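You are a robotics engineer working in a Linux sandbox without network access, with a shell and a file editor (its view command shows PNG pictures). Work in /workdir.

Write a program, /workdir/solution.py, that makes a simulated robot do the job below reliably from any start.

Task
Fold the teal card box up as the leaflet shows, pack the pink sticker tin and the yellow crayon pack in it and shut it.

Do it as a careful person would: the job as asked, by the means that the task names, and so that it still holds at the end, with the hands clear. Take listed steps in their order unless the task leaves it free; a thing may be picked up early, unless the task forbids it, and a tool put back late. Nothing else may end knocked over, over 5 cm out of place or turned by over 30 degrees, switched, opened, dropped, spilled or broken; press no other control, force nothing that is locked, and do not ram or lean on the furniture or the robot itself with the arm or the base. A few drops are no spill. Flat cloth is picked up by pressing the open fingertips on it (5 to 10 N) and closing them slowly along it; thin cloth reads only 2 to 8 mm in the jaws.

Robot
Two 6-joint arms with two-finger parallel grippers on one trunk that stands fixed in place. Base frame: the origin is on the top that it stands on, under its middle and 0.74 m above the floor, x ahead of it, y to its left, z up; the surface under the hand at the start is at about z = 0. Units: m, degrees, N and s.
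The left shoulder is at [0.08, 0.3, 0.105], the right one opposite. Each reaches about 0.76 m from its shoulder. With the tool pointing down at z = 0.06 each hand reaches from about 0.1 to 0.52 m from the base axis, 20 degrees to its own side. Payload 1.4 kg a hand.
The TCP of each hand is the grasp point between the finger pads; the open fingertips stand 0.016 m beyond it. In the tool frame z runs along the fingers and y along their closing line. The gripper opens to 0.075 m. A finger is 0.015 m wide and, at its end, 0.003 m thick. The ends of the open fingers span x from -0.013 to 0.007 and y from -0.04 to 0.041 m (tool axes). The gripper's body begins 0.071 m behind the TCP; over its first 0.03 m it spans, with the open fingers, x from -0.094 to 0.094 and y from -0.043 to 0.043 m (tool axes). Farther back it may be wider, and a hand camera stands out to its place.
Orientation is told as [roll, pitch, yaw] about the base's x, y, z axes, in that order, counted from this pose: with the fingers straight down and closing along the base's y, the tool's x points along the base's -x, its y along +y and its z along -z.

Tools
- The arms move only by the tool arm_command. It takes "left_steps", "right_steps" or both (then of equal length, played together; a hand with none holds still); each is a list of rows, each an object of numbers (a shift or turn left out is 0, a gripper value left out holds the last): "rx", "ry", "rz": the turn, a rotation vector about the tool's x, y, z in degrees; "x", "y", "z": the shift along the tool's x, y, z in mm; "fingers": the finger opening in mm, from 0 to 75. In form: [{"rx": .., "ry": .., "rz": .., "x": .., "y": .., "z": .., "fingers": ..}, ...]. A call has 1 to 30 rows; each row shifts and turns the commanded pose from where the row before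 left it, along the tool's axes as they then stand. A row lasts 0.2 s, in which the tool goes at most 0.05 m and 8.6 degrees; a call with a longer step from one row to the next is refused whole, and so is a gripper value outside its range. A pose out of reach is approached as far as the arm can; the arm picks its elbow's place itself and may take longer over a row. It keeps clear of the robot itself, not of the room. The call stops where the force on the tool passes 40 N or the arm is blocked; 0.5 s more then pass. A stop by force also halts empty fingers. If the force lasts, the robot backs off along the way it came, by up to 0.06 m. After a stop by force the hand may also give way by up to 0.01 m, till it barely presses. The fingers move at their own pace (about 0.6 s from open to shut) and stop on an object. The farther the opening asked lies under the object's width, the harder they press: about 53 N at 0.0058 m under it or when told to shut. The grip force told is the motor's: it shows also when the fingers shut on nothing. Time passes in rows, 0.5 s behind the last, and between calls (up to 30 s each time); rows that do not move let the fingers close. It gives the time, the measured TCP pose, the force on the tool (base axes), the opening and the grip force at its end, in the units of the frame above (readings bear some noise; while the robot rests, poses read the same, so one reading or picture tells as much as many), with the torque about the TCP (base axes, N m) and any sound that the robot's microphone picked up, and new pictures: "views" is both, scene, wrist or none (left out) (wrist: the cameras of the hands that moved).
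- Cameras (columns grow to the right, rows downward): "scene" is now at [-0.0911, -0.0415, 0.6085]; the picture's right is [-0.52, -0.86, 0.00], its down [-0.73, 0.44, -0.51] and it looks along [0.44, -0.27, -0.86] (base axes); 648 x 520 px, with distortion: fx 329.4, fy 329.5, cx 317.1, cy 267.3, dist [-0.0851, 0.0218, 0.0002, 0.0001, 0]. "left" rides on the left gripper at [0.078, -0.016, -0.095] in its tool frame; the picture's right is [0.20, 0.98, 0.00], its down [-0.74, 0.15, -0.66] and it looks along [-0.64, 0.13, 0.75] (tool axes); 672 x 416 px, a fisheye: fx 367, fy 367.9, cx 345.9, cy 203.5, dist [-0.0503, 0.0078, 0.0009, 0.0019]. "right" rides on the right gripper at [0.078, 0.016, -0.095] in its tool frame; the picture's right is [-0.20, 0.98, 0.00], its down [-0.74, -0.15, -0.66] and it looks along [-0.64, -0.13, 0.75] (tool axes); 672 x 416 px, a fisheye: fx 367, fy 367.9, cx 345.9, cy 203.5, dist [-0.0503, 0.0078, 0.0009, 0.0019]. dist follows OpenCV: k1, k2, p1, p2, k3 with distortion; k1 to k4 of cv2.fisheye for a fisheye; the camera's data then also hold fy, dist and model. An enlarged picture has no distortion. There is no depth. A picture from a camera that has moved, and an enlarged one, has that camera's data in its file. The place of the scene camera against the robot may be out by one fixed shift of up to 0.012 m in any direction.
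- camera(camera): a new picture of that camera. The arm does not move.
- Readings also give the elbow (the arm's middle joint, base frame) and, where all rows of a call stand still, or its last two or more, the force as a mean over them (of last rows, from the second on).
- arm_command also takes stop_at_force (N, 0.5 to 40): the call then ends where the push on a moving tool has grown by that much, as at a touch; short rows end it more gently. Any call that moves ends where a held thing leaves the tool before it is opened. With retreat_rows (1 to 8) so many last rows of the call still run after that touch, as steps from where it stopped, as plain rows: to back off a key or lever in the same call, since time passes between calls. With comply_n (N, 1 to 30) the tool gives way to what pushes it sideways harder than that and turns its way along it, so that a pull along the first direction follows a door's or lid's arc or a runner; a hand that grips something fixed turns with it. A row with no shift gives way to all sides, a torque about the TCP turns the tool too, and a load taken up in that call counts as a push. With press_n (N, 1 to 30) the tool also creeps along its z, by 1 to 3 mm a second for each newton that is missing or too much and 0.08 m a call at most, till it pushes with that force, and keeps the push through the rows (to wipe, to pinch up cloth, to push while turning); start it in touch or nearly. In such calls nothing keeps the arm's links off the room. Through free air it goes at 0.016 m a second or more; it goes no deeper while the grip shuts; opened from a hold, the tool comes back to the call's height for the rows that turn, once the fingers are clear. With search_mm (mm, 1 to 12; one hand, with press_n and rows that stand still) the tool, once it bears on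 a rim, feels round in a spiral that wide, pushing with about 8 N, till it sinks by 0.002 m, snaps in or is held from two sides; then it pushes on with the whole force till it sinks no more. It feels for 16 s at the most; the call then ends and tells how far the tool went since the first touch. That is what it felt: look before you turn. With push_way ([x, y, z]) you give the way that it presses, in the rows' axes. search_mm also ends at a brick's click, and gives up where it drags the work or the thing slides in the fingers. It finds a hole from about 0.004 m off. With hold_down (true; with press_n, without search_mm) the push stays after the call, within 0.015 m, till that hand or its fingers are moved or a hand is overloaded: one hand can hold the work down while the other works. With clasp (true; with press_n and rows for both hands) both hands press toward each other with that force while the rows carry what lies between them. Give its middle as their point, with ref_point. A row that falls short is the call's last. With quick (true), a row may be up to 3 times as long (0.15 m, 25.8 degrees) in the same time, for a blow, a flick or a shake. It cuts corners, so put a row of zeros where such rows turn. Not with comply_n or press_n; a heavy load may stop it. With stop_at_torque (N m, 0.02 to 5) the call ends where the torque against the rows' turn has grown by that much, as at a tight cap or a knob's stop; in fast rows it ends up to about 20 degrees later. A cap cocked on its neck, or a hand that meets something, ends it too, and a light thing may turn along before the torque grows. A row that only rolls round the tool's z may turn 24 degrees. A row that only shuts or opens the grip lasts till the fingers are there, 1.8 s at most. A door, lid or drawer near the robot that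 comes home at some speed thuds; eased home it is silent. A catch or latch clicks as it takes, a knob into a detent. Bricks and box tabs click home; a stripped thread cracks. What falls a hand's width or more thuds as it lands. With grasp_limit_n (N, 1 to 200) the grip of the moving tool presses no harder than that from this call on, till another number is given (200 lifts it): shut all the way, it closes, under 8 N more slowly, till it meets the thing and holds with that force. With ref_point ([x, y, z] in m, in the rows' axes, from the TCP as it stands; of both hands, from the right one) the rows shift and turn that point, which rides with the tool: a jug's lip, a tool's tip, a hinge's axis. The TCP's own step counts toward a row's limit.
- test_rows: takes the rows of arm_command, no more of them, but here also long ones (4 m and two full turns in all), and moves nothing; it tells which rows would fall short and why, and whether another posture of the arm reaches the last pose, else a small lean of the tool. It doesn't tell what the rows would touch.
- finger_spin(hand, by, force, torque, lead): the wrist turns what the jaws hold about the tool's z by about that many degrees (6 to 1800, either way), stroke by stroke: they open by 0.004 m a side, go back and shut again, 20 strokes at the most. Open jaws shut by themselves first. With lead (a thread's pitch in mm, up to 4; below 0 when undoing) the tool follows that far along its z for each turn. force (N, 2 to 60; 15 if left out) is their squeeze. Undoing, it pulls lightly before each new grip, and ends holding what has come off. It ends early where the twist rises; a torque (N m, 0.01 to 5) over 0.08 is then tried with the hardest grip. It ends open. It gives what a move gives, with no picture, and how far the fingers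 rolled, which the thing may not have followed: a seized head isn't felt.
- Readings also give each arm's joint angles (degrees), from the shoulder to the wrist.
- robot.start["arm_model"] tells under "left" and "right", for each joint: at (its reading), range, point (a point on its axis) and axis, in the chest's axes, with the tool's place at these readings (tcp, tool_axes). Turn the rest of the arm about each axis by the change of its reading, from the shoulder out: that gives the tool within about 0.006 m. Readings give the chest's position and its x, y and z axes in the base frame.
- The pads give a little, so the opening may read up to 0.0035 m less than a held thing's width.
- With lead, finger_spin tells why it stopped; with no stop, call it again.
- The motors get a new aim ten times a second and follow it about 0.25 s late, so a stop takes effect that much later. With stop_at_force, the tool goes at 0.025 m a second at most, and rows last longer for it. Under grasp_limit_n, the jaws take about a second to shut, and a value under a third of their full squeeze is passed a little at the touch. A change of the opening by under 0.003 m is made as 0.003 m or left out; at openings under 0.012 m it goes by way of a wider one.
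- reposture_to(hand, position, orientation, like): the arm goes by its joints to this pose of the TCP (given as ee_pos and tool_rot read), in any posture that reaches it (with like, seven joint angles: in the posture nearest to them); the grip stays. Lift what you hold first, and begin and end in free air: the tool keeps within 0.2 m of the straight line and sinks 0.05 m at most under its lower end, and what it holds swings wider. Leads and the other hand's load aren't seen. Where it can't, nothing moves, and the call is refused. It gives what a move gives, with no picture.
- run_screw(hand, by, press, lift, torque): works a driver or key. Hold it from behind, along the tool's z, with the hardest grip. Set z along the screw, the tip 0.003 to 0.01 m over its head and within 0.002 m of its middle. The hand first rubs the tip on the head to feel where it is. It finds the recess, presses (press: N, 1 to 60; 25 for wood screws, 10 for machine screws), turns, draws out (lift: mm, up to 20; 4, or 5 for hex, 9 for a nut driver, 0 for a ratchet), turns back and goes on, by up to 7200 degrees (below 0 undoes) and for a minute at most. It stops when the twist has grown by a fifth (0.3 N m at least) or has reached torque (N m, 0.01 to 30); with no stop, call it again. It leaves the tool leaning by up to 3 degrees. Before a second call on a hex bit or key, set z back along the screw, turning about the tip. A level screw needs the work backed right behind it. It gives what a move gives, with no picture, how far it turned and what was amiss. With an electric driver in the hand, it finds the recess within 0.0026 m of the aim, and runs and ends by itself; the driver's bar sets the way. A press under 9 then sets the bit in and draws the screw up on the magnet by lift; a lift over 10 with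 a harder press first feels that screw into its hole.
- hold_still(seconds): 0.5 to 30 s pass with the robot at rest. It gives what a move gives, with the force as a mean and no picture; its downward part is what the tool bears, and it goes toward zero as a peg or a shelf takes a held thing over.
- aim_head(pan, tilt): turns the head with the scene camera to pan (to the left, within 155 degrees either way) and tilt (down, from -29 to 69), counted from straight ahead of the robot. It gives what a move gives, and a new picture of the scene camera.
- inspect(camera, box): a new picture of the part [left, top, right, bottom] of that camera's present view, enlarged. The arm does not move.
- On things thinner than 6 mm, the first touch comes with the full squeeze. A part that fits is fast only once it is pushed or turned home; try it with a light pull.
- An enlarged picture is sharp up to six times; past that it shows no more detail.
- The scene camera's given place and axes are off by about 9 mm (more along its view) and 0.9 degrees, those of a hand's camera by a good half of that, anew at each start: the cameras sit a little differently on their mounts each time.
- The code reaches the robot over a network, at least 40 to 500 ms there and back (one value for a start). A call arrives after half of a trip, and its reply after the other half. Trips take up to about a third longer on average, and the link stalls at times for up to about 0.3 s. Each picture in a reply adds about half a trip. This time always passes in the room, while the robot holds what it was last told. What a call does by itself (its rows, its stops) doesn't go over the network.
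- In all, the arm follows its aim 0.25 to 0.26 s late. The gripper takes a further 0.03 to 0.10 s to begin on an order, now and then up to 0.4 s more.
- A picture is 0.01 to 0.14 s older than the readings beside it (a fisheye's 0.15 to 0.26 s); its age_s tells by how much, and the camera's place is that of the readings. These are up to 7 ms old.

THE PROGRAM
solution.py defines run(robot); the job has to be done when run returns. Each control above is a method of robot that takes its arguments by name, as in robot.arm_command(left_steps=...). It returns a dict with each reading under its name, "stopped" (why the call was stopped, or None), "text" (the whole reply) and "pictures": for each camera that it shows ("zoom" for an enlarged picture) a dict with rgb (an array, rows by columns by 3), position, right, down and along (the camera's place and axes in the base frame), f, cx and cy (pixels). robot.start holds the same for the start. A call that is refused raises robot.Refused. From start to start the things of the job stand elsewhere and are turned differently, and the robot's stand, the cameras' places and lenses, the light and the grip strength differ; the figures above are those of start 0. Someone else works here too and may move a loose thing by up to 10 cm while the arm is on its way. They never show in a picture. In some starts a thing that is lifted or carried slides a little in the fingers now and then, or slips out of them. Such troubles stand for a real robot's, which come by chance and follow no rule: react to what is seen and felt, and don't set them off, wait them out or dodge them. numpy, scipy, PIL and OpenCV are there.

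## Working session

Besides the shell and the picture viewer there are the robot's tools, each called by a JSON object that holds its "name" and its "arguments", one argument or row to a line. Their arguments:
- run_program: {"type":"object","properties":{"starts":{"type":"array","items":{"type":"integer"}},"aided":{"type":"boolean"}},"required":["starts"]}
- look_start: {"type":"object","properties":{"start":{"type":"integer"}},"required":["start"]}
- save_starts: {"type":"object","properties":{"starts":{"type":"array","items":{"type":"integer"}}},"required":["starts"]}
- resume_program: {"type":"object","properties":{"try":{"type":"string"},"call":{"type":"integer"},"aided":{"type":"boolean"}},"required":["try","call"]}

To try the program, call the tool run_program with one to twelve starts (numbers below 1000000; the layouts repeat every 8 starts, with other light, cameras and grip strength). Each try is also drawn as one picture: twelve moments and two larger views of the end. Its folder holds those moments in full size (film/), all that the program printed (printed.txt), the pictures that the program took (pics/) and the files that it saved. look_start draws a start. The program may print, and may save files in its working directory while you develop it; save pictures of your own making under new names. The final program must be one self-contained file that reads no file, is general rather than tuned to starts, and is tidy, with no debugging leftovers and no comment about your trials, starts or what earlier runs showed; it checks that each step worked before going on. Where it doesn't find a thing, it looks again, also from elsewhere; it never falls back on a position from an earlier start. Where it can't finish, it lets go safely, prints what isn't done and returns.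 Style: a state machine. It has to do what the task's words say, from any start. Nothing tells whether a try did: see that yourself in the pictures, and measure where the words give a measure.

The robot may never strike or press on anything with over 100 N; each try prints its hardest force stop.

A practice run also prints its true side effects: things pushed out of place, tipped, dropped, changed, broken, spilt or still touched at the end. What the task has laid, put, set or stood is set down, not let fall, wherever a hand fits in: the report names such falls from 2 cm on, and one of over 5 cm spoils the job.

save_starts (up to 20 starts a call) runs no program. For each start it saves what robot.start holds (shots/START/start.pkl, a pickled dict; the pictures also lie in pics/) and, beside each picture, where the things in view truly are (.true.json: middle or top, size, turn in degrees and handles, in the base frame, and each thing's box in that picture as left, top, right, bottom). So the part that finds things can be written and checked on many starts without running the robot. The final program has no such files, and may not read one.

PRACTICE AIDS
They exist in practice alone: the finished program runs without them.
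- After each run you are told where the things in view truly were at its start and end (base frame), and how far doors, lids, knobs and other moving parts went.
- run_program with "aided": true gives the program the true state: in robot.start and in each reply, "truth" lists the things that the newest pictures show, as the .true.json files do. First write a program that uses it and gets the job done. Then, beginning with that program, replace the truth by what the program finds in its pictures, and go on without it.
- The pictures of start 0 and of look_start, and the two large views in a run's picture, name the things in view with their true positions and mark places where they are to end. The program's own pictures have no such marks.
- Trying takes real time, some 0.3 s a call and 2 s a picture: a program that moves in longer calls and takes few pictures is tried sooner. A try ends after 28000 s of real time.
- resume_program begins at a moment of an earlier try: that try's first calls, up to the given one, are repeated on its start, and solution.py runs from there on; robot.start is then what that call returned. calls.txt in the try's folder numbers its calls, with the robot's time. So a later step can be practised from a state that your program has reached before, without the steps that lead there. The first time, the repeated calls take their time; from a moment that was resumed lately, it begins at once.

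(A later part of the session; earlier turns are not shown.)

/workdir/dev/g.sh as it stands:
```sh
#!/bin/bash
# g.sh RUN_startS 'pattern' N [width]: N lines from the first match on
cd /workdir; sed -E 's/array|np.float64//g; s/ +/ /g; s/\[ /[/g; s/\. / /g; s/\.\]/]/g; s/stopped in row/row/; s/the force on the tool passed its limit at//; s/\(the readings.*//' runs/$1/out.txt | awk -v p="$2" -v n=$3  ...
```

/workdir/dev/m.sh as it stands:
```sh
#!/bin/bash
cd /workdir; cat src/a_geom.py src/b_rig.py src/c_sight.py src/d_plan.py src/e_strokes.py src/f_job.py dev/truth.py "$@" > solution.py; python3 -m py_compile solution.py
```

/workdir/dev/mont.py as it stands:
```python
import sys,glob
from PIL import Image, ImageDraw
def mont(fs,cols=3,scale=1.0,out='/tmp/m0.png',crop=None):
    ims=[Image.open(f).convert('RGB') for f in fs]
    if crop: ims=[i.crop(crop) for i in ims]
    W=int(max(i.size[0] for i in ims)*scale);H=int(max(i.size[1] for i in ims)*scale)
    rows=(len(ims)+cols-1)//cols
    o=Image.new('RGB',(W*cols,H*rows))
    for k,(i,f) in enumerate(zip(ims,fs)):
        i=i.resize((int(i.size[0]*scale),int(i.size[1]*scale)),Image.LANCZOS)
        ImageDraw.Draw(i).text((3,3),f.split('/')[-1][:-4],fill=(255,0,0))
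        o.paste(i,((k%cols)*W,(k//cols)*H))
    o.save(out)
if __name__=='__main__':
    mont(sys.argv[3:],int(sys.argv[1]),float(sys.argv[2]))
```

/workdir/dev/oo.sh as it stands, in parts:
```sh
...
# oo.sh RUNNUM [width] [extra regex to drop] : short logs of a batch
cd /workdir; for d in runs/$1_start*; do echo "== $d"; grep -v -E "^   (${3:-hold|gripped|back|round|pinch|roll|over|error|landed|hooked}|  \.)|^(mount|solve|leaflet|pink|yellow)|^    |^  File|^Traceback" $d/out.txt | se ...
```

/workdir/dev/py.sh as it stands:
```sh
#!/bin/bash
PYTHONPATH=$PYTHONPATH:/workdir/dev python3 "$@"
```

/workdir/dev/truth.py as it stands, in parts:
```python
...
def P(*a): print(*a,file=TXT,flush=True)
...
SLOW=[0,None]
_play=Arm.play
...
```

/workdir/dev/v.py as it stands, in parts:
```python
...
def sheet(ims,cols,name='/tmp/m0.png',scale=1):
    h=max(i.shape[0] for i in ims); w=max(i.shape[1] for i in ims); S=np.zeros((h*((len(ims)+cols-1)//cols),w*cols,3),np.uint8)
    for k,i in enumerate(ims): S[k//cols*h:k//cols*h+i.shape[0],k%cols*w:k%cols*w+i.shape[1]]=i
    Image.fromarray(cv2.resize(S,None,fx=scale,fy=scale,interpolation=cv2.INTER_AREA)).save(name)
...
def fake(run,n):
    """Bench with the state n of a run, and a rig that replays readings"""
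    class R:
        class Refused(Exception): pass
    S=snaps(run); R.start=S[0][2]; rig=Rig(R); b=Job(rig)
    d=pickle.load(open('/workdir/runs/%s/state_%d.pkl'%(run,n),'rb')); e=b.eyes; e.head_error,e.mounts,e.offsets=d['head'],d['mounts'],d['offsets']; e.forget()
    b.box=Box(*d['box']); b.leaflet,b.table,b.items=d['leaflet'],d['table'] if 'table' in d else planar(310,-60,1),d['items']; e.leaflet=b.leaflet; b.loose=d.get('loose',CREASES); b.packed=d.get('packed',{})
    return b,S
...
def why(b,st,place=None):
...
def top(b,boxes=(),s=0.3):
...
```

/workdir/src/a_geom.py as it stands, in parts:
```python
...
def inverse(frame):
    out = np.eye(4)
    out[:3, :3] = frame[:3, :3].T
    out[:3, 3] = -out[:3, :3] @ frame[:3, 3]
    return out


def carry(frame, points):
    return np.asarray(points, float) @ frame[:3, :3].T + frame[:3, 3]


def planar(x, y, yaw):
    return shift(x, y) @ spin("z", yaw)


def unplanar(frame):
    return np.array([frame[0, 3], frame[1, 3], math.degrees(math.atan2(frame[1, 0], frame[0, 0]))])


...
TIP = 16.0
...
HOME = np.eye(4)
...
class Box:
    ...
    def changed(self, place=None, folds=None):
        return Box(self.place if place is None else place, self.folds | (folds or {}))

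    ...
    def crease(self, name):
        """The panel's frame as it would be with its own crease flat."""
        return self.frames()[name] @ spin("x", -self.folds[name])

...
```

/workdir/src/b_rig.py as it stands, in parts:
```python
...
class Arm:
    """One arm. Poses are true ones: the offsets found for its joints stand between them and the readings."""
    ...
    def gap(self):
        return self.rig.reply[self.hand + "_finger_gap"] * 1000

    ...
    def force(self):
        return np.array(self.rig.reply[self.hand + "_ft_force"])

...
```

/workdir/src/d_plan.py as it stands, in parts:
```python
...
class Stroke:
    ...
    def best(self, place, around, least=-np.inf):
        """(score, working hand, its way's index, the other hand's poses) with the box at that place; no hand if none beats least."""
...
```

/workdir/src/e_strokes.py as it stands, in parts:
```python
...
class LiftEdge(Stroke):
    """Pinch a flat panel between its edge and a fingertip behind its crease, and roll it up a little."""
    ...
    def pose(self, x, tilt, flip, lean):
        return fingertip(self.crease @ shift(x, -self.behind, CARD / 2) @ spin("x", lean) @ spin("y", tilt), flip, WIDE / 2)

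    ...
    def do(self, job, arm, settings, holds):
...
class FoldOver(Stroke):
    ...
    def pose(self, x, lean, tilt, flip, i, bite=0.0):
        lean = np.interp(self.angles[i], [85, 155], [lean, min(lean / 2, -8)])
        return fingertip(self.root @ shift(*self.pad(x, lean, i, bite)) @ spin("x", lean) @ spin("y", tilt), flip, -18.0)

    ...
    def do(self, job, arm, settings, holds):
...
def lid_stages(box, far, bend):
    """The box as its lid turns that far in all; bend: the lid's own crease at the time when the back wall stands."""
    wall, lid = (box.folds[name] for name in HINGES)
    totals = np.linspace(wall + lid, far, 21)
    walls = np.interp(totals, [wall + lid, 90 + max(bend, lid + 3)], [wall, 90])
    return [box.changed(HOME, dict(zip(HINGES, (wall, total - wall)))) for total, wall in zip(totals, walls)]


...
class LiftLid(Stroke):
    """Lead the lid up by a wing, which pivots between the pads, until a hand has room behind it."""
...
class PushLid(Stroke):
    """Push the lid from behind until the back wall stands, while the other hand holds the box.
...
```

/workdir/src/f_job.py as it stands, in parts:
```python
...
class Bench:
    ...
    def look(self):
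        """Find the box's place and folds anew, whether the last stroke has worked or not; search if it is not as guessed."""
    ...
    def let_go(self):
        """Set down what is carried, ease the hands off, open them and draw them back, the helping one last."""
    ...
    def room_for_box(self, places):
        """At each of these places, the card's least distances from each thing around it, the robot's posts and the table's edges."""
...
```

View /tmp/m0.png

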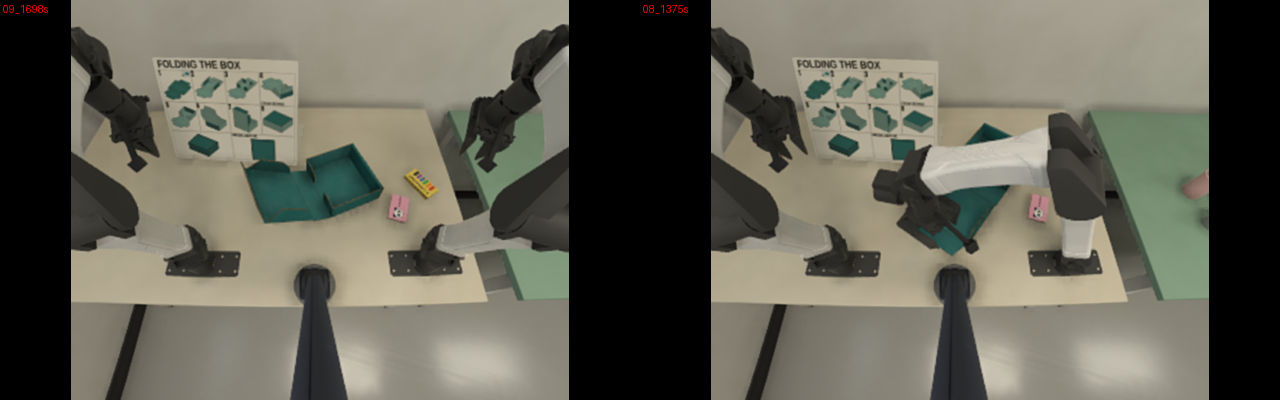

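```bash
cd /workdir; for s in 49 47 55; do echo == $s; grep -n "locate\|SLIDE\|Slide\|MOVE\|item (" runs/086_start$s/out.txt | sed -E 's/np.float64//g; s/array//g; s/ +/ /g' | cut -c1-150 | awk '{k=$0; sub(/^[0-9]+:/,"",k); if(substr(k,1,22)!=p) print; p=substr(k,1,22)}' | head -24; done; python3 dev/mont.py 3 1 runs/086_start49/film/11*.png runs/086_start47/film/11*.png runs/086_start55/film/11*.png
```

```text
== 49
6: locate pink sticker tin (([ 49.9, -154.8, 160.9]), (1.0)) [0.04, -0.155, 0.009] -18.0
7: locate yellow crayon pack (([ 314.2, -128.5, 34.4]), (0.8)) [0.303, -0.127, 0.008] 34.0
8:SLIDE yellow crayon pack [ 314.2 -128.5 34.4] [ 0. -240. 0.] 11.6 1.2
9:-- Slide yellow crayon pack 14.7 right call 44
10: item (([ 309.8, -128.7, 32.7]), (11.98810707303701)) [ 314.2 -128.5 34.4] [0.303, -0.127, 0.008] 34.0
12: locate pink sticker tin (([ 50.4, -154.9, 160.8]), (1.3)) [0.04, -0.155, 0.009] -18.0
13: locate yellow crayon pack (([ 316.2, -368.4, 32.4]), (1.4)) [0.307, -0.367, 0.008] 33.0
14:SLIDE pink sticker tin [ 50.4 -154.9 160.8] [150. -90. 0.] 40.3 6.6
15:-- Slide pink sticker tin 4.6 left call 57
19: locate pink sticker tin (([ 39.1, -249. , 153.7]), (0.8)) [0.028, -0.249, 0.009] -26.0
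20: locate yellow crayon pack (([ 315.9, -368.5, 32.6]), (1.4)) [0.307, -0.367, 0.008] 33.0
40:MOVE None 3.8
45:MOVE None 4.4
50:MOVE None 4.3
55:MOVE None 4.9
60:MOVE None 5.4
72:MOVE None 5.2
114:LEAFLET MOVED [2. 1. 1.]
115:MOVE [211.5 118.7 9.2] 13.4
126:MOVE [258.3 8. 18.5] 13.0
161:MOVE [226.7 72. -5.8] 10.5
182:MOVE [234.2 94.4 -5.9] 6.2
198:MOVE [270.2 -16.9 17.4] 10.8
225:MOVE [ 393.2 -122.9 58.4] 7.5
== 47
6: locate pink sticker tin (([ 350. , -553.1, 8.9]), (13.0)) [0.365, -0.549, 0.009] 10.0
8: locate yellow crayon pack (([ 495.8, -430.1, 56.1]), (2.2)) [0.508, -0.425, 0.008] 57.0
13:MOVE [ 189.8 -255.7 51.1] 8.3
32:MOVE [ 269.3 -285.8 53. ] 5.3
75:MOVE None -12.0
76:MOVE [ 373.3 -356.1 46.9] 2.2
77: locate pink sticker tin (([ 348.1, -553.4, 10.2]), (3.0)) [0.365, -0.549, 0.009] 10.0
78: locate yellow crayon pack (([ 496.6, -430.3, 57. ]), (2.2)) [0.508, -0.425, 0.008] 57.0
79:SLIDE yellow crayon pack [ 496.6 -430.3 57. ] [ 90. -120. 0.] 99.3 30.8
80:-- Slide yellow crayon pack 9.1 right call 213
81: item (([ 496. , -433.2, 56.4]), (10.216971458651903)) [ 496.6 -430.3 57. ] [0.508, -0.425, 0.008] 57.0
83:MOVE None -12.0
84:MOVE [ 377. -358.2 45.3] -4.1
85: locate pink sticker tin (([ 348.1, -553.5, 10.5]), (4.5)) [0.365, -0.549, 0.009] 10.0
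87: locate yellow crayon pack (([ 593.9, -553. , 56.8]), (1.8)) [0.607, -0.547, 0.008] 58.0
88:SLIDE pink sticker tin [ 350. -557.6 8.3] [ 30. -60. 0.] 84.5 0.3
89:-- Slide pink sticker tin 14.7 right call 228
90: item (([ 348.9, -556.6, 9. ]), (1.0507854074704004)) [ 350. -557.6 8.3] [0.365, -0.549, 0.009] 10.0
92:MOVE [ 435.3 -323.1 57.6] -5.5
96:LEAFLET MOVED [2. 2. 1.]
104:LEAFLET MOVED [3. 5. 1.]
105:MOVE [ 380.6 -315.2 52.3] 9.0
115:MOVE [ 300.4 -273.3 34.9] 7.6
133:MOVE None 3.3
== 55
6: locate pink sticker tin (([ 352.6, -550.4, 4.2]), (1.3)) [0.365, -0.549, 0.009] 10.0
7: locate yellow crayon pack (([ 496.9, -429.1, 58.4]), (0.9)) [0.508, -0.425, 0.008] 57.0
27:MOVE [ 258.1 -254.6 63.9] 6.3
52:LEAFLET MOVED [2. 2. 1.]
53:MOVE [ 266.9 -201.5 38.5] 10.8
64:MOVE None -12.0
65:MOVE [ 373.1 -365. 45.5] 0.5
66: locate pink sticker tin (([ 352.9, -550.4, 4.3]), (1.6)) [0.365, -0.549, 0.009] 10.0
67: locate yellow crayon pack (([ 496.3, -428. , 57.4]), (1.1)) [0.508, -0.425, 0.008] 57.0
68:SLIDE yellow crayon pack [ 496.3 -428. 57.4] [ 90. -120. 0.] 96.0 30.8
69:-- Slide yellow crayon pack 9.1 right call 191
70: item (([ 496.3, -426.7, 56.6]), (13.596063611050281)) [ 496.3 -428. 57.4] [0.508, -0.425, 0.008] 57.0
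72:MOVE None -12.0
73:MOVE [ 360.1 -361.9 46.1] -8.7
74: locate pink sticker tin (([ 353.1, -550.7, 3.8]), (1.5)) [0.365, -0.549, 0.009] 10.0
75: locate yellow crayon pack (([ 592.7, -551.9, 60.2]), (7.0)) [0.606, -0.546, 0.008] 58.0
77:SLIDE pink sticker tin [ 353.1 -550.7 3.8] [ 30. -60. 0.] 96.0 21.2
78:-- Slide pink sticker tin 14.7 right call 206
79: item (([ 351.5, -551.4, 8.8]), (0.40652987220097797)) [ 353.1 -550.7 3.8] [0.365, -0.549, 0.009] 10.0
81:MOVE [ 358. -360.8 47.3] -10.6
85:MOVE [ 385.1 -334.4 53.7] 4.0
100:MOVE [ 370. -317.7 52.3] 9.7
109:MOVE [ 272.2 -255.3 32.4] 8.4
127:MOVE None 5.1
```

View /tmp/m0.png

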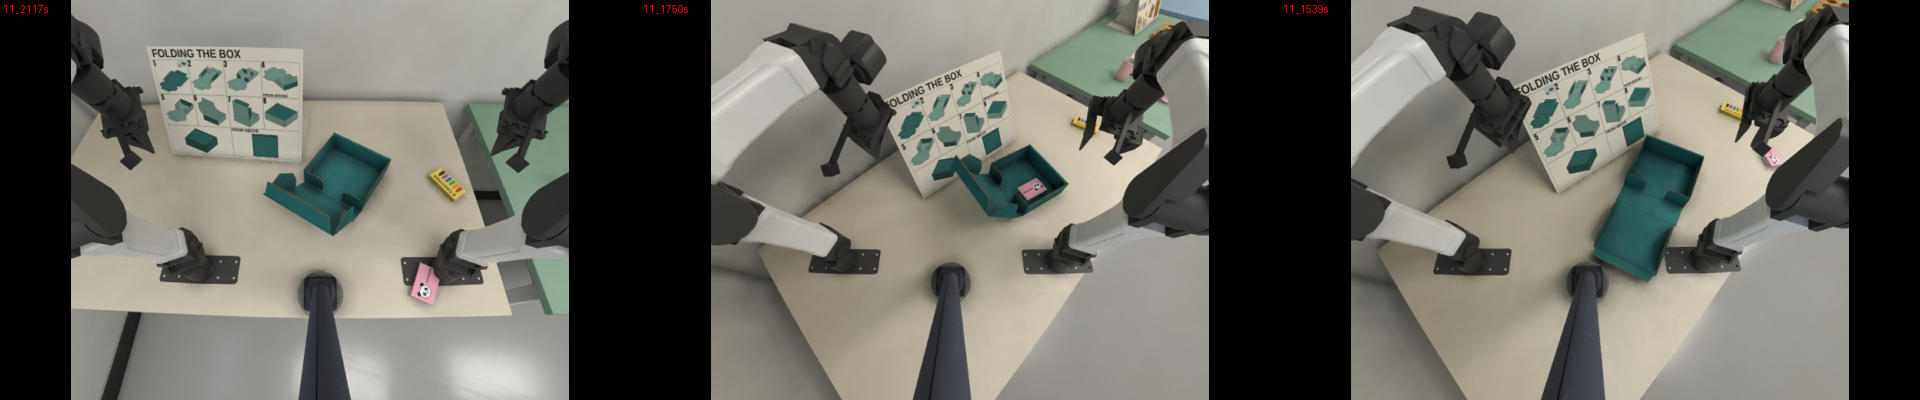

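```bash
cd /workdir; grep -n "^--\|MOVE\|HITCH\|look " runs/086_start55/out.txt | sed -E 's/np.float64//g; s/array//g; s/ +/ /g; s/err \[[^]]*\]//; s/\| STATE/S/' | grep -v "look" | cut -c1-110 | tail -48; grep "look " runs/086_start55/out.txt | tail -1 | cut -c1-200
```

```text
209:-- FoldOver left lid wing 7.3 right (5, -30, -12, -1) [ -0. 260.] call 540
220:-- LiftEdge lid flap 18.8 right (-30, 0, 1, 45) call 562
224:-- FoldOver lid flap 17.5 left (0, -30, 0, -1) [ -0. 175.] call 575
231:MOVE None -12.0
232:MOVE [216.4 -90.2 31.7] -8.5
236:-- LiftLid lid -12.0 None (1, 85, 40, 0, 1) call 598
237:HITCH raise_back_wall no hand can reach
239:MOVE [ 297.9 -233. 69. ] -7.5
240:-- Carry lid 20.0 right call 599
245:MOVE None -12.0
246:MOVE None -12.0
247:-- LiftLid lid -12.0 None (1, 85, 40, 0, 1) call 611
248:HITCH raise_back_wall no hand can reach
251:MOVE None -12.0
252:MOVE None -12.0
253:-- LiftLid lid -12.0 None (1, 85, 40, 0, 1) call 614
254:HITCH raise_back_wall no hand can reach
257:MOVE None -12.0
258:MOVE None -12.0
259:-- LiftLid lid -12.0 None (1, 85, 40, 0, 1) call 617
260:HITCH raise_back_wall no hand can reach
263:MOVE None -12.0
264:MOVE None -12.0
265:-- LiftLid lid -12.0 None (1, 85, 40, 0, 1) call 620
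266:HITCH raise_back_wall no hand can reach
269:MOVE None -12.0
270:MOVE None -12.0
271:-- LiftLid lid -12.0 None (1, 85, 40, 0, 1) call 623
272:HITCH raise_back_wall no hand can reach
275:MOVE None -12.0
276:MOVE None -12.0
277:-- LiftLid lid -12.0 None (1, 85, 40, 0, 1) call 626
278:HITCH raise_back_wall no hand can reach
281:MOVE None -12.0
282:MOVE None -12.0
283:-- LiftLid lid -12.0 None (1, 85, 40, 0, 1) call 629
284:HITCH raise_back_wall no hand can reach
287:MOVE None -12.0
288:MOVE None -12.0
289:-- LiftLid lid -12.0 None (1, 85, 40, 0, 1) call 632
290:HITCH raise_back_wall no hand can reach
293:MOVE None -12.0
294:MOVE None -12.0
295:-- LiftLid lid -12.0 None (1, 85, 40, 0, 1) call 635
296:HITCH raise_back_wall no hand can reach
299:MOVE None -12.0
300:MOVE None -12.0
301:HITCH raise_back_wall the lid has withstood 10 tries
   look 380 0.83 at [ 321. -226.   63.] err [-9.9 -3.1 -0.9] wt+8 iw-7 |  | STATE 638 22m
```

```bash
cd /workdir; cat dev/dry.py; cat > /tmp/a.py <<'EOF'
from v import *
import glob
ims=[]
for run in ('086_start55','086_start47','086_start49'):
    n=max(int(f.split('_')[-1][:-4]) for f in glob.glob('/workdir/runs/%s/state_*.pkl'%run)); print(run,n)
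    b,S=fake(run,n); ims.append(top(b,s=0.35))
sheet(ims,3)
EOF
echo 'def main(b): pass' > /tmp/x.py; dev/m.sh /tmp/x.py; dev/py.sh /tmp/a.py
```

```text
# kinematic dry run of the whole state machine on a layout: dry.py RUN STATE [seed]
from v import *
import solution as S, glob
run=sys.argv[1]; n=int(sys.argv[2]) if sys.argv[2]!='-' else min(int(f.split('_')[-1][:-4]) for f in glob.glob('/workdir/runs/%s/state_*.pkl'%run))
seed=int(sys.argv[3]) if len(sys.argv)>3 else 0; rng=np.random.default_rng(seed)
b,SN=fake(run,n); r0=[s for s in SN if s[2].get('call',0)<=n][-1][2]; scene=[s for s in SN if s[0]=='scene' and s[2].get('call',0)<=n][-1]
b.rig.reply=r0; b.eyes.whole=view_of(b,scene); b.rig.reply=dict(r0)
if not b.packed and b.loose==CREASES:
    T={}
    for s in SN[:8]: T.update(s[3])
    b.items={k:planar(T[k]['centre'][0]*1000,T[k]['centre'][1]*1000,T[k]['yaw']) for k in ITEMS}
del SN
OUT=[]
def PP(*a):
    s=' '.join(map(str,a))
    if s.startswith('--'): OUT.append(' '.join(s.split('(')[0].split('call')[0].split('[')[0].split()[1:]).replace('right','r').replace('left','l'))
    elif s.startswith('SLIDE'): OUT.append('=>%d,%d'%tuple(a[2][:2]+a[3][:2]))
    elif s.startswith('MOVE'):
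        if a[1] is not None: OUT.append('->%d,%d,%d'%tuple(a[1]))
    elif 'HITCH' in s or 'WARN' in s or 'no way' in s: OUT.append('\n  !'+s+'\n')
S.P=PP; S.show=lambda *a,**k:None; S.compare=S.show; S.print=S.show
S.TRUTH.update({k:dict(centre=0,yaw=0) for k in ITEMS})
def setpose(h,pose):
    r=b.rig.reply; r[h+'_ee_pos']=pose[:3,3]/1000; r[h+'_tool_rot']=Rotation.from_matrix(pose[:3,:3]@DOWN[:3,:3]).as_euler('xyz',degrees=True)
for arm in b.rig.arms.values(): arm.command=arm.reading()
def ask(control,**k):
    rig=b.rig
    if control=='arm_command':
        for h in HANDS:
            if h+'_steps' in k:
                arm=rig.arms[h]; pose=arm.reading(); J=[]
                for row in k[h+'_steps']:
                    pose=pose@twist(np.array([row[q] for q in ROW_KEYS])); J.append(joints_for(h,pose))
                    if 'fingers' in row: rig.reply[h+'_finger_gap']=row['fingers']/1000
                J=np.array(J); setpose(h,pose); o=arm.other(); room=b.around
                if 'press_n' in k: rig.clicks+=1
                cov=room.covers(h,J+arm.offsets,arm.gap()); rd=cov[:,1]
                w=dict(joint=joint_room(J).min(),arms=arms_apart(cov,room.covers(o.hand,o.joints(),o.gap())[0]).min()+5,
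                       leaf=(Room(room.blocks[:4],None).distance(cov[:,0])-BALL_RADII).min()-3,mast=(np.hypot(rd[...,0]+MAST_LEAN*rd[...,2],rd[...,1])-MAST_ROOM-BALL_RADII).min()+4)
                for q,val in w.items():
                    if val<0: PP('WARN',h,q,round(val,1),'j%d'%(1+np.minimum(J-JOINT_RANGE[:,0],JOINT_RANGE[:,1]-J).min(0).argmin()) if q=='joint' else '',[f.name+':%d'%f.lineno for f in traceback.extract_stack() if f.filename.endswith('solution.py')][-3:-1])
    return rig.reply
b.rig.ask=ask
def look(self):
    box=self.hoped or self.box
    if self.hoped and np.abs(self.hoped.place-self.box.place).max()>8: box=box.changed(box.place@planar(*rng.normal(0,[4,4,1.5])))
    self.box=box; self.park(); self.hoped,self.wary=None,[]
Bench.look=look; Bench.register=lambda *a,**k:None; Bench.locate=lambda s,name:s.items[name]
b.eyes.wrist=lambda arm:None; S.find_item=lambda v,name,table:(b.items[name],0); Pack.is_held=lambda s,a:True; LiftEdge.level=lambda *a:None
S.MOST_HITCHES=2; S.CHANCE=np.random.default_rng(seed)
LASTW=[]; _work=Bench.work
def work(self,stroke,folds,then=()):
    LASTW[:]=[*then,stroke]; _work(self,stroke,folds,then)
Bench.work=work
t0=time.time(); b.run(getattr(b,sys.argv[4]) if len(sys.argv)>4 else b.make_room)
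print(run,'%ds'%(time.time()-t0),'; '.join(OUT))
if 'HITCH' in ''.join(OUT) and LASTW:
    pickle.dump((run,n,b.box.place,b.box.folds,b.items,b.packed,b.loose,LASTW),open('/tmp/dead_%s.pkl'%run[-1],'wb'))
086_start55 638
086_start47 783
086_start49 760
```

View /tmp/m0.png

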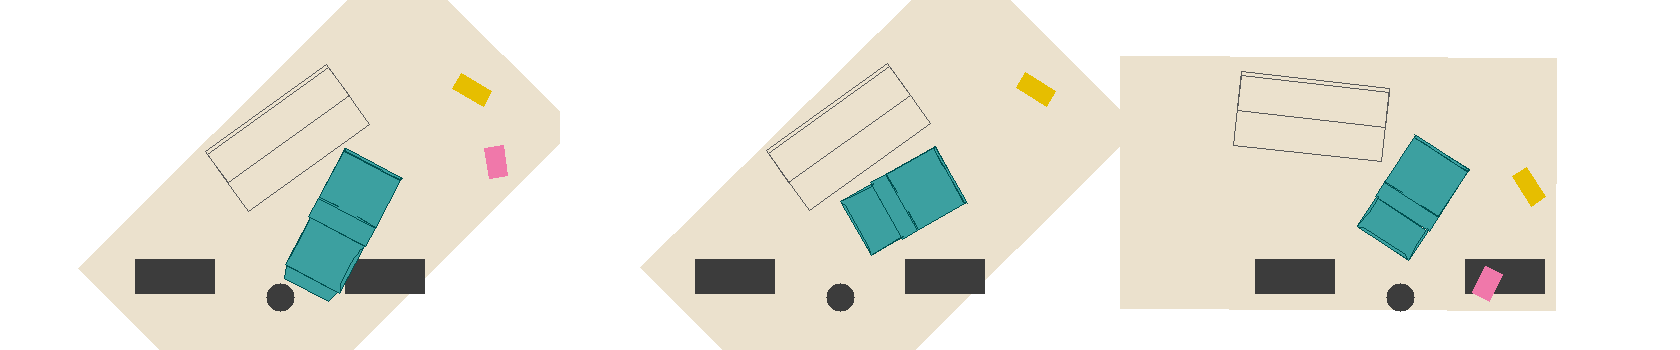

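```bash
cd /workdir; cat > /tmp/a.py <<'EOF'
from v import *
import glob
run='086_start55'
ns=sorted(int(f.split('_')[-1][:-4]) for f in glob.glob('/workdir/runs/%s/state_*.pkl'%run)); print(ns[-22:])
n=max(k for k in ns if k<=598); b,S=fake(run,n); del S
print(unplanar(b.box.place),{k:round(v) for k,v in b.box.folds.items()}, unplanar(b.leaflet))
st=LiftLid(b.box); st2=PushLid(b.box.changed(folds={"back wall": 19, "lid": 22}))
grid=np.array(list(itertools.product(range(150,471,20),range(-400,101,30),range(0,91,10))))
places=[planar(*g) for g in grid]; room=b.room_for_box(places).min(1)
print((room>3).sum()); t=time.time(); out=[]
for g,p,r in zip(grid,places,room):
    if r>3:
        s=st.best(p,b.around,-12)
        if s[1]: out.append((round(s[0],1),s[1][0],*g,round(r),st.settings[s[2]]))
print(time.time()-t)
for o in sorted(out,reverse=True)[:25]: print(*o)
print(len(out))
J=why(b,st)
print(J)
EOF
dev/py.sh /tmp/a.py
```

```text
[407, 459, 469, 481, 503, 513, 526, 540, 562, 575, 593, 599, 611, 614, 617, 620, 623, 626, 629, 632, 635, 638]
[ 426.3 -359.5   35. ] {'base': 0, 'right side': 90, 'left side': 90, 'right front ear': 90, 'right back ear': 94, 'left front ear': 90, 'left back ear': 97, 'front wall': 90, 'wall top': 90, 'inner wall': 90, 'back wall': 0, 'lid': 0, 'right lid wing': 94, 'left lid wing': 93, 'lid flap': 48} [451.8 -25.3 -54.2]
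402
2.7760398387908936
8.6 l 310 -220 70 8 (1, 70, 0, 16, -1)
8.3 l 290 -190 80 6 (1, 70, 0, 8, -1)
8.2 r 250 -130 70 4 (-1, 70, 10, 16, -1)
7.2 l 230 -100 60 7 (1, 105, 0, 8, -1)
6.9 l 210 -100 60 23 (1, 105, 0, 8, -1)
6.7 l 190 -130 50 21 (1, 105, 0, 8, -1)
6.1 l 230 -160 50 6 (1, 85, 0, 16, -1)
5.8 l 150 -70 10 5 (1, 70, 0, 8, -1)
5.7 l 210 -130 50 8 (1, 105, 0, 16, -1)
5.7 l 190 -70 60 9 (1, 105, 0, 8, -1)
5.7 l 170 -100 50 11 (1, 105, 0, 8, -1)
5.7 l 170 -160 40 16 (1, 85, 0, 16, -1)
5.7 l 150 -40 60 5 (1, 85, 10, 16, -1)
5.2 l 190 -190 40 17 (1, 70, 0, 16, -1)
5.1 l 150 -130 40 12 (1, 105, 0, 16, -1)
4.6 l 210 -100 30 5 (1, 70, 0, 16, -1)
4.2 l 210 -160 50 21 (1, 105, 0, 16, -1)
4.2 l 150 -160 40 20 (1, 105, 0, 16, -1)
4.1 l 170 -70 10 9 (1, 70, 0, 8, -1)
4.0 l 230 -70 40 4 (1, 70, 0, 16, -1)
4.0 l 190 -70 20 18 (1, 70, 0, 8, -1)
3.3 l 270 -190 80 12 (1, 70, 20, 16, -1)
3.3 l 170 -70 20 12 (1, 70, 0, 8, -1)
3.1 l 190 -100 20 16 (1, 70, 0, 8, -1)
3.1 l 170 -130 50 34 (1, 85, 0, 8, -1)
43Traceback (most recent call last):
  File "/tmp/a.py", line 18, in <module>
    J=why(b,st)
  File "/workdir/dev/v.py", line 52, in why
    i=se; se=st.settings[i]; box=st.box.changed(place)
             ~~~~~~~~~~~^^^
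TypeError: list indices must be integers or slices, not NoneType
```

```bash
cd /workdir; cat /tmp/st.py | head -40; python3 /tmp/st.py 2>&1 | tail -40 | cut -c1-200
```

```text
import re,glob
# LiftEdge statistics
import collections
R=collections.defaultdict(list)
for f in sorted(glob.glob('/workdir/runs/086_*/out.txt')+glob.glob('/workdir/runs/079_*/out.txt')):
    L=open(f).read().split('\n'); cur={}
    for i,l in enumerate(L):
        m=re.match(r'-- LiftEdge (.*?) (-?[\d.]+) (left|right) \((.*?)\)',l)
        if m:
            name=m[1]; ab=''.join(w[0] for w in name.split())
            gap=None;res=None
            for k in L[i+1:i+12]:
                if 'pinch' in k: gap=float(re.search(r'gap ([\d.]+)',k)[1]); ty=float(re.search(r'tip \[\s*\S+\s+(\S+)',k)[1])
                if 'look' in k:
                    r=re.search(r'\| .*?\b'+ab+r'=(-?\d+)',k); res=int(r[1]) if r else None; break
            R[name].append((f.split('/')[-2][-2:],m[3][0],m[4].split(', ')[2],m[4].split(', ')[3],gap,res))
for n,v in R.items():
    print(n,len(v)); print('  '+' '.join('%s%s%s/%s:%s>%s'%(a,h,'+' if fl=='1' else '-',ro,g and int(g),r) for a,h,fl,ro,g,r in v))
right side 50
  24r-/45:65>6 24r-/45:63>11 24r-/45:63>None 25l+/45:64>9 25l+/45:63>24 26l+/45:63>6 26l+/45:64>11 26l+/45:62>20 27l+/45:64>11 27l+/45:60>26 28l+/45:63>5 28l+/45:63>11 28l+/45:62>16 29r-/45:64>5 29r-/
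left side 76
  24r+/45:65>5 24l+/33:64>None 24r+/45:65>11 24r+/45:64>21 25l-/45:64>6 25l-/45:64>12 25l-/45:64>19 26l-/45:65>6 26l-/45:64>11 26l-/45:62>20 27l-/45:66>6 27l-/45:67>10 27l-/45:64>18 28l-/45:65>5 28l-/
inner wall 40
  24r+/33:60>8 24r+/33:58>13 24r+/33:57>18 25r-/45:58>15 26r-/45:58>14 26r-/45:56>28 27r-/45:58>15 27l-/33:58>20 28r-/45:58>15 29r-/45:59>13 29r-/45:None>None 29r-/45:60>25 30l-/45:59>14 30l-/45:59>28
right lid wing 35
  24l+/45:64>None 24l+/45:64>12 24l+/45:63>21 28l+/45:64>11 28l+/45:64>22 29l+/45:65>None 29l+/45:65>12 29l+/45:64>20 30l+/45:66>12 30l+/45:64>22 32l+/45:67>14 34l+/45:64>16 39r+/45:65>12 39r+/45:64>2
left lid wing 37
  28l-/45:65>9 28l-/45:64>19 29l+/33:64>7 29l-/33:64>12 29l-/33:63>15 30l+/33:65>7 30l+/33:64>None 30l+/33:65>15 32l-/45:64>18 34l-/45:65>13 34l-/45:62>24 39r-/33:63>11 39r-/33:63>17 40l+/33:64>10 40l
lid flap 34
  28r+/45:65>8 28r+/45:65>18 28r+/45:62>26 29l+/45:66>12 29l+/45:64>21 30l+/45:65>8 30l+/45:64>20 32l-/45:64>13 32l-/45:65>23 34l-/33:65>13 34l-/33:63>24 39r+/45:65>12 39r+/45:63>22 40l+/45:66>16 41r+
```

```bash
cd /workdir; dev/g.sh 086_start45 'LiftEdge left side' 75 170 | sed -E 's/err \[[^]]*\]//; s/\| STATE/S/'
```

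```text
-- LiftEdge left side 19.4 left (-15, 0, -1, 45) call 122
 pinch l tip [-12.2 29.8 -0 ] lag [2.8 0.1 0 ] F [-0.2 0.2 20.2] gap 65.3 box 222 -18 36 0 
 roll l tip [-13.2 16.4 24.8] lag [1.8 7.7 0.2] F [-1.1 0.3 6.1] gap 58.3 box 222 -19 36 0 ls=8
STOPPED call 130 [[55.7, 35.4, 0.0, 90.7, 50.9, 35.7, 7.7], [1.0, -0.9, 4.3]] ['perform:2211', 'do:1408']
HITCH fold_sides left arm: row 1 (row 1: the arm can't take that pose from this posture; short by 0.0 m and 3.0 degrees)
 look 368 1.00 at [223 -17 36]  | ls=8 S 137 4m
-- LiftEdge left side 11.2 right (-15, 0, 1, 33) call 137
 pinch r tip [-16.1 27.7 1.2] lag [-1.1 -1.9 0 ] F [3.1 3.9 19.7] gap 63.5 box 222 -19 36 0 
 roll r tip [-16.6 23.6 22.9] lag [-1.6 8.7 2.9] F [0.2 3.3 5.5] gap 55.4 box 222 -18 37 0 ls=10
 look 367 0.99 at [224 -16 37]  | S 150 5m
-- LiftEdge left side 15.9 left (-15, 0, -1, 45) call 150
 pinch l tip [-13.6 30.1 -0.4] lag [1.4 0.4 0 ] F [-0.6 0.7 22.8] gap 62.9 box 221 -17 37 0 
 roll l tip [-14.6 17.8 23.6] lag [0.4 8.7 0.3] F [-1.3 0.3 6.3] gap 55.4 box 221 -18 37 0 
STOPPED call 158 [[55.7, 35.3, 0.0, 91.6, 48.9, 34.7, 9.5], [0.6, -1.5, 4.2]] ['perform:2211', 'do:1408']
HITCH fold_sides left arm: row 1 (row 1: the arm can't take that pose from this posture; short by 0.0 m and 4.0 degrees)
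 look 370 0.99 at [226 -11 38]  | S 165 5m
-- FoldOver left side 15.5 right (15, -30, -12, 1) [50 -60] call 165
 hold l tip [48.8 -58.1 4.1] lag [-1.2 1.9 0.1] F [1.2 2.4 16.6] gap 0.0 box 226 -11 38 0 
 landed r tip [14.6 42.1 12.5] lag [-0.3 -1 0.5] F [0.9 -0.2 0.6] gap 35.7 box 226 -11 38 0 
 error -5.9 -5.9
 hooked r tip [13.6 37.5 13.5] lag [-1.4 4.8 -4.6] F [-0.7 1.4 -0.6] gap 35.7 box 226 -11 38 0 
 over 95 r tip [13.8 -18.7 62.6] lag [-1.2 -1.2 -0.6] F [0.4 1.2 -1.6] gap 35.7 box 226 -11 38 0 
 over 115 r tip [14.3 -32.7 55.4] lag [-0.7 0.1 -0.7] F [-0.9 1.4 -1 ] gap 35.7 box 226 -11 38 0 
 over 135 r tip [14.6 -41.9 46.6] lag [-0.4 -0.7 -1.2] F [0.2 0.9 0.4] gap 35.7 box 226 -11 38 0 
 over 180 r tip [14.8 -59.8 20.2] lag [-0.2 -1.4 -0.4] F [0.2 -0.4 1.5] gap 35.7 box 226 -11 38 0 
 press r tip [14.1 -58.1 4 ] lag [-0.9 0.2 -0.1] F [-0.5 4.8 24.8] gap 35.7 box 227 -11 38 0 
 look 375 0.99 at [227 -11 38]  | S 188 6m
-- LiftEdge left side 14.8 left (-30, 10, -1, 45) call 188
 pinch l tip [-30.2 29.9 0.7] lag [-0.2 0.2 0.2] F [-0.7 2 20.5] gap 62.1 box 224 -14 38 0 
 roll l tip [-31.1 17.2 23.2] lag [-1.1 8.4 -0.6] F [0.1 -0.3 7.6] gap 52.2 box 223 -15 38 0 
 look 373 0.98 at [224 -13 38]  | S 201 6m
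-- FoldOver left side 11.8 right (15, -30, -12, 1) [50 -60] call 201
 hold l tip [49.9 -59.1 3.6] lag [-0.1 0.9 0 ] F [0.1 3 16.4] gap 0.0 box 224 -13 38 0 
 closer 160 0.72 114 0.98
 register right 160 0.72 [1.5 -5.7 -3.7]
 landed r tip [15.2 44.4 11.4] lag [0.2 1.5 -0.9] F [-0 0.8 1.4] gap 35.7 box 224 -13 38 0 
 error -6.2 -6.2
 hooked r tip [14.5 39.3 12.2] lag [-0.5 6.8 -6.3] F [0.4 2.9 -0.7] gap 35.7 box 224 -13 38 0 
 over 95 r tip [14.9 -16 61.3] lag [-0.1 1.6 -2 ] F [0.8 1 -1.2] gap 35.7 box 224 -13 38 0 
 over 115 r tip [14.7 -29.1 54.5] lag [-0.3 3.6 -1.8] F [-0.7 1.3 0.1] gap 35.7 box 224 -13 38 0 
 over 135 r tip [15.2 -42.5 46.3] lag [0.2 2 -1.7] F [-1.2 1.9 -0.7] gap 35.7 box 225 -13 38 0 
 over 180 r tip [14.2 -56.5 20 ] lag [-0.8 2.8 -0.8] F [-0.6 0.2 0.3] gap 35.7 box 225 -13 38 0 
 press r tip [13.8 -55.8 6.5] lag [-1.3 3.5 -0.1] F [-0 5.4 24.9] gap 35.7 box 225 -13 38 0 
 look 364 0.99 at [225 -13 38]  | S 224 7m
-- LiftEdge left side 17.8 left (-30, 0, -1, 45) call 224
 pinch l tip [-27.1 28.7 -0.2] lag [2.9 -1 0.1] F [-2.4 2.9 22.5] gap 65.5 box 222 -15 38 0 
 roll l tip [-28.7 15 24 ] lag [1.3 6.3 -0.4] F [0.5 0.1 6.8] gap 56.3 box 221 -15 38 0 
STOPPED call 232 [[54.8, 36.9, 0.0, 88.6, 49.9, 35.3, 9.7], [1.6, -0.7, 5.2]] ['perform:2211', 'do:1408']
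HITCH fold_sides left arm: row 1 (row 1: the arm can't take that pose from this posture; short by 0.0 m and 3.0 degrees)
 look 364 0.99 at [225 -10 39]  | S 239 7m
-- FoldOver left side 12.7 right (15, -30, -12, 1) [50 -60] call 239
 hold l tip [50.6 -58.2 3.5] lag [0.6 1.8 0 ] F [0.4 0.5 17.7] gap 0.0 box 225 -10 39 0 
 landed r tip [15.1 42.3 12.7] lag [0.1 -0.1 0 ] F [-0.4 0.2 -0.3] gap 35.7 box 225 -10 39 0 
 error -6.5 -6.5
 hooked r tip [15.2 37.7 13.7] lag [0.2 5.5 -5.3] F [-0.1 2.3 -0.5] gap 35.7 box 225 -10 39 0 
 over 95 r tip [15.2 -18.2 61.5] lag [0.2 -0.4 -2.1] F [-1.7 1.8 -1.3] gap 35.7 box 225 -10 39 0 
 over 115 r tip [15.1 -33.4 55.9] lag [0.1 -0.7 -0.5] F [0.2 1.7 -0.9] gap 35.7 box 225 -10 39 0 
 over 135 r tip [15.5 -41.6 48.8] lag [0.5 -0.6 0.6] F [0.1 0.9 0.3] gap 35.7 box 225 -10 39 0 
 over 180 r tip [15.6 -58.4 20.9] lag [0.6 -0.4 -0.3] F [-0.1 -0.9 0.5] gap 35.7 box 225 -10 39 0 
 press r tip [15.1 -57.3 3.9] lag [0.1 0.7 -0 ] F [-1 5.5 24.6] gap 35.7 box 225 -10 39 0 
 look 366 0.99 at [226 -10 39]  | S 262 8m
-- LiftEdge left side 17.7 left (-30, 0, -1, 45) call 262
 pinch l tip [-27.6 29.2 -0.8] lag [2.4 -0.5 0.1] F [-1.6 1.6 20.8] gap 63.8 box 223 -12 39 0 
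 roll l tip [-29.5 16.3 23.9] lag [0.5 7.4 0.7] F [-2.4 1.2 6.4] gap 56.0 box 222 -12 39 0 
STOPPED call 270 [[54.6, 36.2, 0.0, 89.5, 48.9, 35.4, 10.3], [0.2, 0.1, 5.3]] ['perform:2211', 'do:1408']
HITCH fold_sides left arm: row 1 (row 1: the arm can't take that pose from this posture; short by 0.0 m and 3.0 degrees)
 look 364 0.99 at [226 -7 40]  | S 277 8m
-- FoldOver left side 8.3 right (15, -30, -12, 1) [50 -60] call 277
 hold l tip [48.2 -61.4 3.5] lag [-1.8 -1.4 -0.1] F [-0 1.5 16.6] gap 0.0 box 226 -7 40 0 
 landed r tip [14.1 41.4 12.3] lag [-0.9 -0.3 0.2] F [1.6 -0.5 -0.3] gap 35.7 box 226 -7 40 0 
 error -5.8 -5.8
 hooked r tip [14.2 36.5 14.5] lag [-0.8 5 -3.9] F [0.2 3.9 -0.8] gap 36.0 box 226 -7 40 0 
 over 95 r tip [14.4 -19.5 63 ] lag [-0.6 -1.1 0.1] F [0 0.8 0.4] gap 35.7 box 226 -7 40 0 
 over 115 r tip [15.1 -33.6 56 ] lag [0.1 -0.4 0.3] F [-0.7 1.7 -1.1] gap 35.7 box 226 -7 40 0 
 over 135 r tip [15.1 -41.9 48 ] lag [0.1 -0.5 0.5] F [0.8 -0.7 1.5] gap 35.7 box 226 -7 40 0 
```

```bash
cd /workdir; cat > /tmp/st2.py <<'EOF'
import re,glob,collections
R=collections.defaultdict(lambda:collections.defaultdict(list))
for f in sorted(glob.glob('/workdir/runs/086_*/out.txt')+glob.glob('/workdir/runs/079_*/out.txt')):
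    L=open(f).read().split('\n'); now={}
    for i,l in enumerate(L):
        m=re.match(r'-- (LiftEdge|FoldOver) (.*? side) (-?[\d.]+) (left|right) \((.*?)\)',l)
        if m:
            name=m[2]; ab=''.join(w[0] for w in name.split()); res='='; s=m[5].split(', '); g=''
            for k in L[i+1:i+22]:
                if ' pinch' in k: g=re.search(r'gap ([\d.]+)',k)[1][:2]
                if ' roll ' in k: g+='/'+re.search(r'gap ([\d.]+)',k)[1][:2]
                if 'look' in k:
                    r=re.search(r'\| .*?\b'+ab+r'=(-?\d+)',k); res=r[1] if r else '='; break
            R[f.split('start')[-1][:2]][name].append(('%s%s%s:%s>%s'%(m[4][0],'+' if s[2]=='1' else '-','' if s[3]=='45' else '33',g,res)) if m[1]=='LiftEdge' else 'FO>'+res)
for s,v in R.items():
    print(s,' || '.join(' '.join(v[n]) for n in v))
EOF
python3 /tmp/st2.py
```

```text
24 r-:65/57>6 r-:63/54>11 r-:63/54>= FO>16 FO>77 FO>86 || r+:65/56>5 l+33:64/57>= r+:65/57>11 FO>= r+:64/56>21 FO>87
25 l+:64/55>9 l+:63/53>24 FO>86 || l-:64/55>6 l-:64/55>12 l-:64/57>19 FO>81 FO>85
26 l+:63/54>6 l+:64/55>11 l+:62/51>20 FO>83 || l-:65/56>6 l-:64/57>11 l-:62/53>20 FO>80 FO>94
27 l+:64/55>11 l+:60/53>26 FO>78 FO>84 || l-:66/57>6 l-:67/59>10 l-:64/55>18 FO>86
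28 l+:63/56>5 l+:63/54>11 l+:62/54>16 FO>87 || l-:65/56>5 l-:64/57>9 l-:64/57>= FO>= l-:63/55>= FO>= l-:65/57>= FO>41 FO>85
29 r-:64/55>5 r-:63/56>12 FO>80 FO>93 || l-:65/56>4 l-:65/57>7 l-:64/57>15 FO>79 FO>86
30 r-:64/55>7 r-:63/55>14 FO>81 FO>92 || r+:66/58>5 l-:65/56>9 l-:63/55>= FO>= r+:63/54>16 FO>85
32 r-:65/57>11 r-:64/55>22 FO>84 || r+:65/58>9 l-33:65/56>= r+:65/56>22 FO>83
33 l+:66/56>12 l+:62/54>28 FO>88 || l-:64/55>7 l-33:66/57>15 FO>84
34 l+:63/55>8 l+:64/54>20 FO>84 || l-:65/55>8 l-:65/57>16 FO>84
39 r-:64/55>7 r+:63/55>14 FO>82 || r-:65/57>8 r-:64/56>12 FO>73 FO>87
40 r-:62/54>10 r-:62/52>27 FO>85 || r+:65/56>8 l+33:62/55>12 r+:64/54>23 FO>84
41 l+:61/54>9 l+:61/52>28 FO>86 || l-:65/57>6 l-:65/57>13 FO>83
42 l+:64/55>8 l+:63/55>14 FO>86 || l-:64/55>6 l-:64/56>12 l-:62/54>26 FO>86
43 l+:64/55>7 l+:63/54>13 FO>83 || l-:66/56>8 l-:65/56>17 FO>87
44 l+:65/56>10 l+:62/53>25 FO>87 || l-:65/57>8 l-:65/56>12 FO>= FO>81
45 r-:64/56>11 r-:62/51>28 FO>84 || l-:65/58>8 r+33:63/55>= l-:62/55>= FO>= l-:62/52>= FO>= l-:65/56>= FO>= l-:63/56>= FO>= FO>= l-:63/55>= FO>55 FO>91
46 r-:63/56>7 r-:64/55>23 FO>84 || l-:65/55>7 l-:>= l-:65/58>9 FO>= l-:65/56>= FO>83
47 r-:64/55>7 r-:64/54>14 FO>82 || r-:64/57>9 r-:64/56>15 FO>76 FO>88
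49 l+:64/54>7 l+:64/56>12 FO>84 || l-:66/58>6 l-:64/55>= l-:63/54>= l-:64/54>= FO>= FO>= l-:64/56>= FO>= l-:64/55>= FO>82
50 l+:64/57>12 l+:62/53>28 FO>90 || l-:66/58>9 l-:65/55>= l-33:65/56>= FO>= l-:63/55>= FO>= l-:65/57>= FO>= FO>= FO>= FO>68 FO>91
51 l+:65/57>6 l+:63/55>12 l+:63/55>14 FO>82 || l-:64/55>3 l-:64/56>8 l-:64/56>12 FO>= l-:63/55>= FO>= FO>83
55 r-:64/57>10 r-:63/53>22 FO>83 || r-:64/57>10 r-:61/51>15 FO>85
```

```bash
cd /workdir; cat > /tmp/x_le.py <<'EOF'
import base64
STATE=%r
def main(b):
    def step(s,poses,gaps=None,**k):
        if len(poses)<8 or 'press_n' in k or SLOW[1]: return _play(s,poses,gaps,**k)
        for i in range(len(poses)):
            _play(s,poses[i:i+1],gaps if np.ndim(gaps)==0 else gaps[i:i+1],**k); r=s.rig.reply
            F=inverse(b.box.place@b.box.changed(HOME).crease(NAME[0])); N=F@s.pose(); t=TRUTH['teal card box']
            tips=sorted([carry(N,[0,w*s.gap()/2,TIP])[1:] for w in (1,-1)],key=lambda p:p[0])
            P('   ',i,'in',tips[0],'out',tips[1],'gap %%.1f'%%s.gap(),'grip %%.1f'%%r[s.hand+'_gripper_force'],'F',(F[:3,:3]@s.force())[1:],'fold %%.0f'%%TRUTH['teal card box '+NAME[0]]['now'],'tilt',t['tilt'],t['centre'])
    Arm.play=step
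    for name,hand,flip in (('left side','left',-1),('left side','right',1)):
        NAME[0]=name; st=LiftEdge(b.box,name,(-15,)); arm=b.rig.arms[hand]; b.working=arm; b.hoped=b.box
        try: st.do(b,arm,(-15,0,flip,45),None)
        except Hitch as h: P(h); b.let_go()
        b.look()
NAME=[0]
EOF
python3 - <<'EOF'
import base64
s=open('/tmp/x_le.py').read()%base64.b64encode(open('/workdir/runs/086_start45/state_150.pkl','rb').read()).decode()
open('/tmp/x_le2.py','w').write(s)
EOF
dev/m.sh /tmp/x_le2.py
```

```text
(no output)
```

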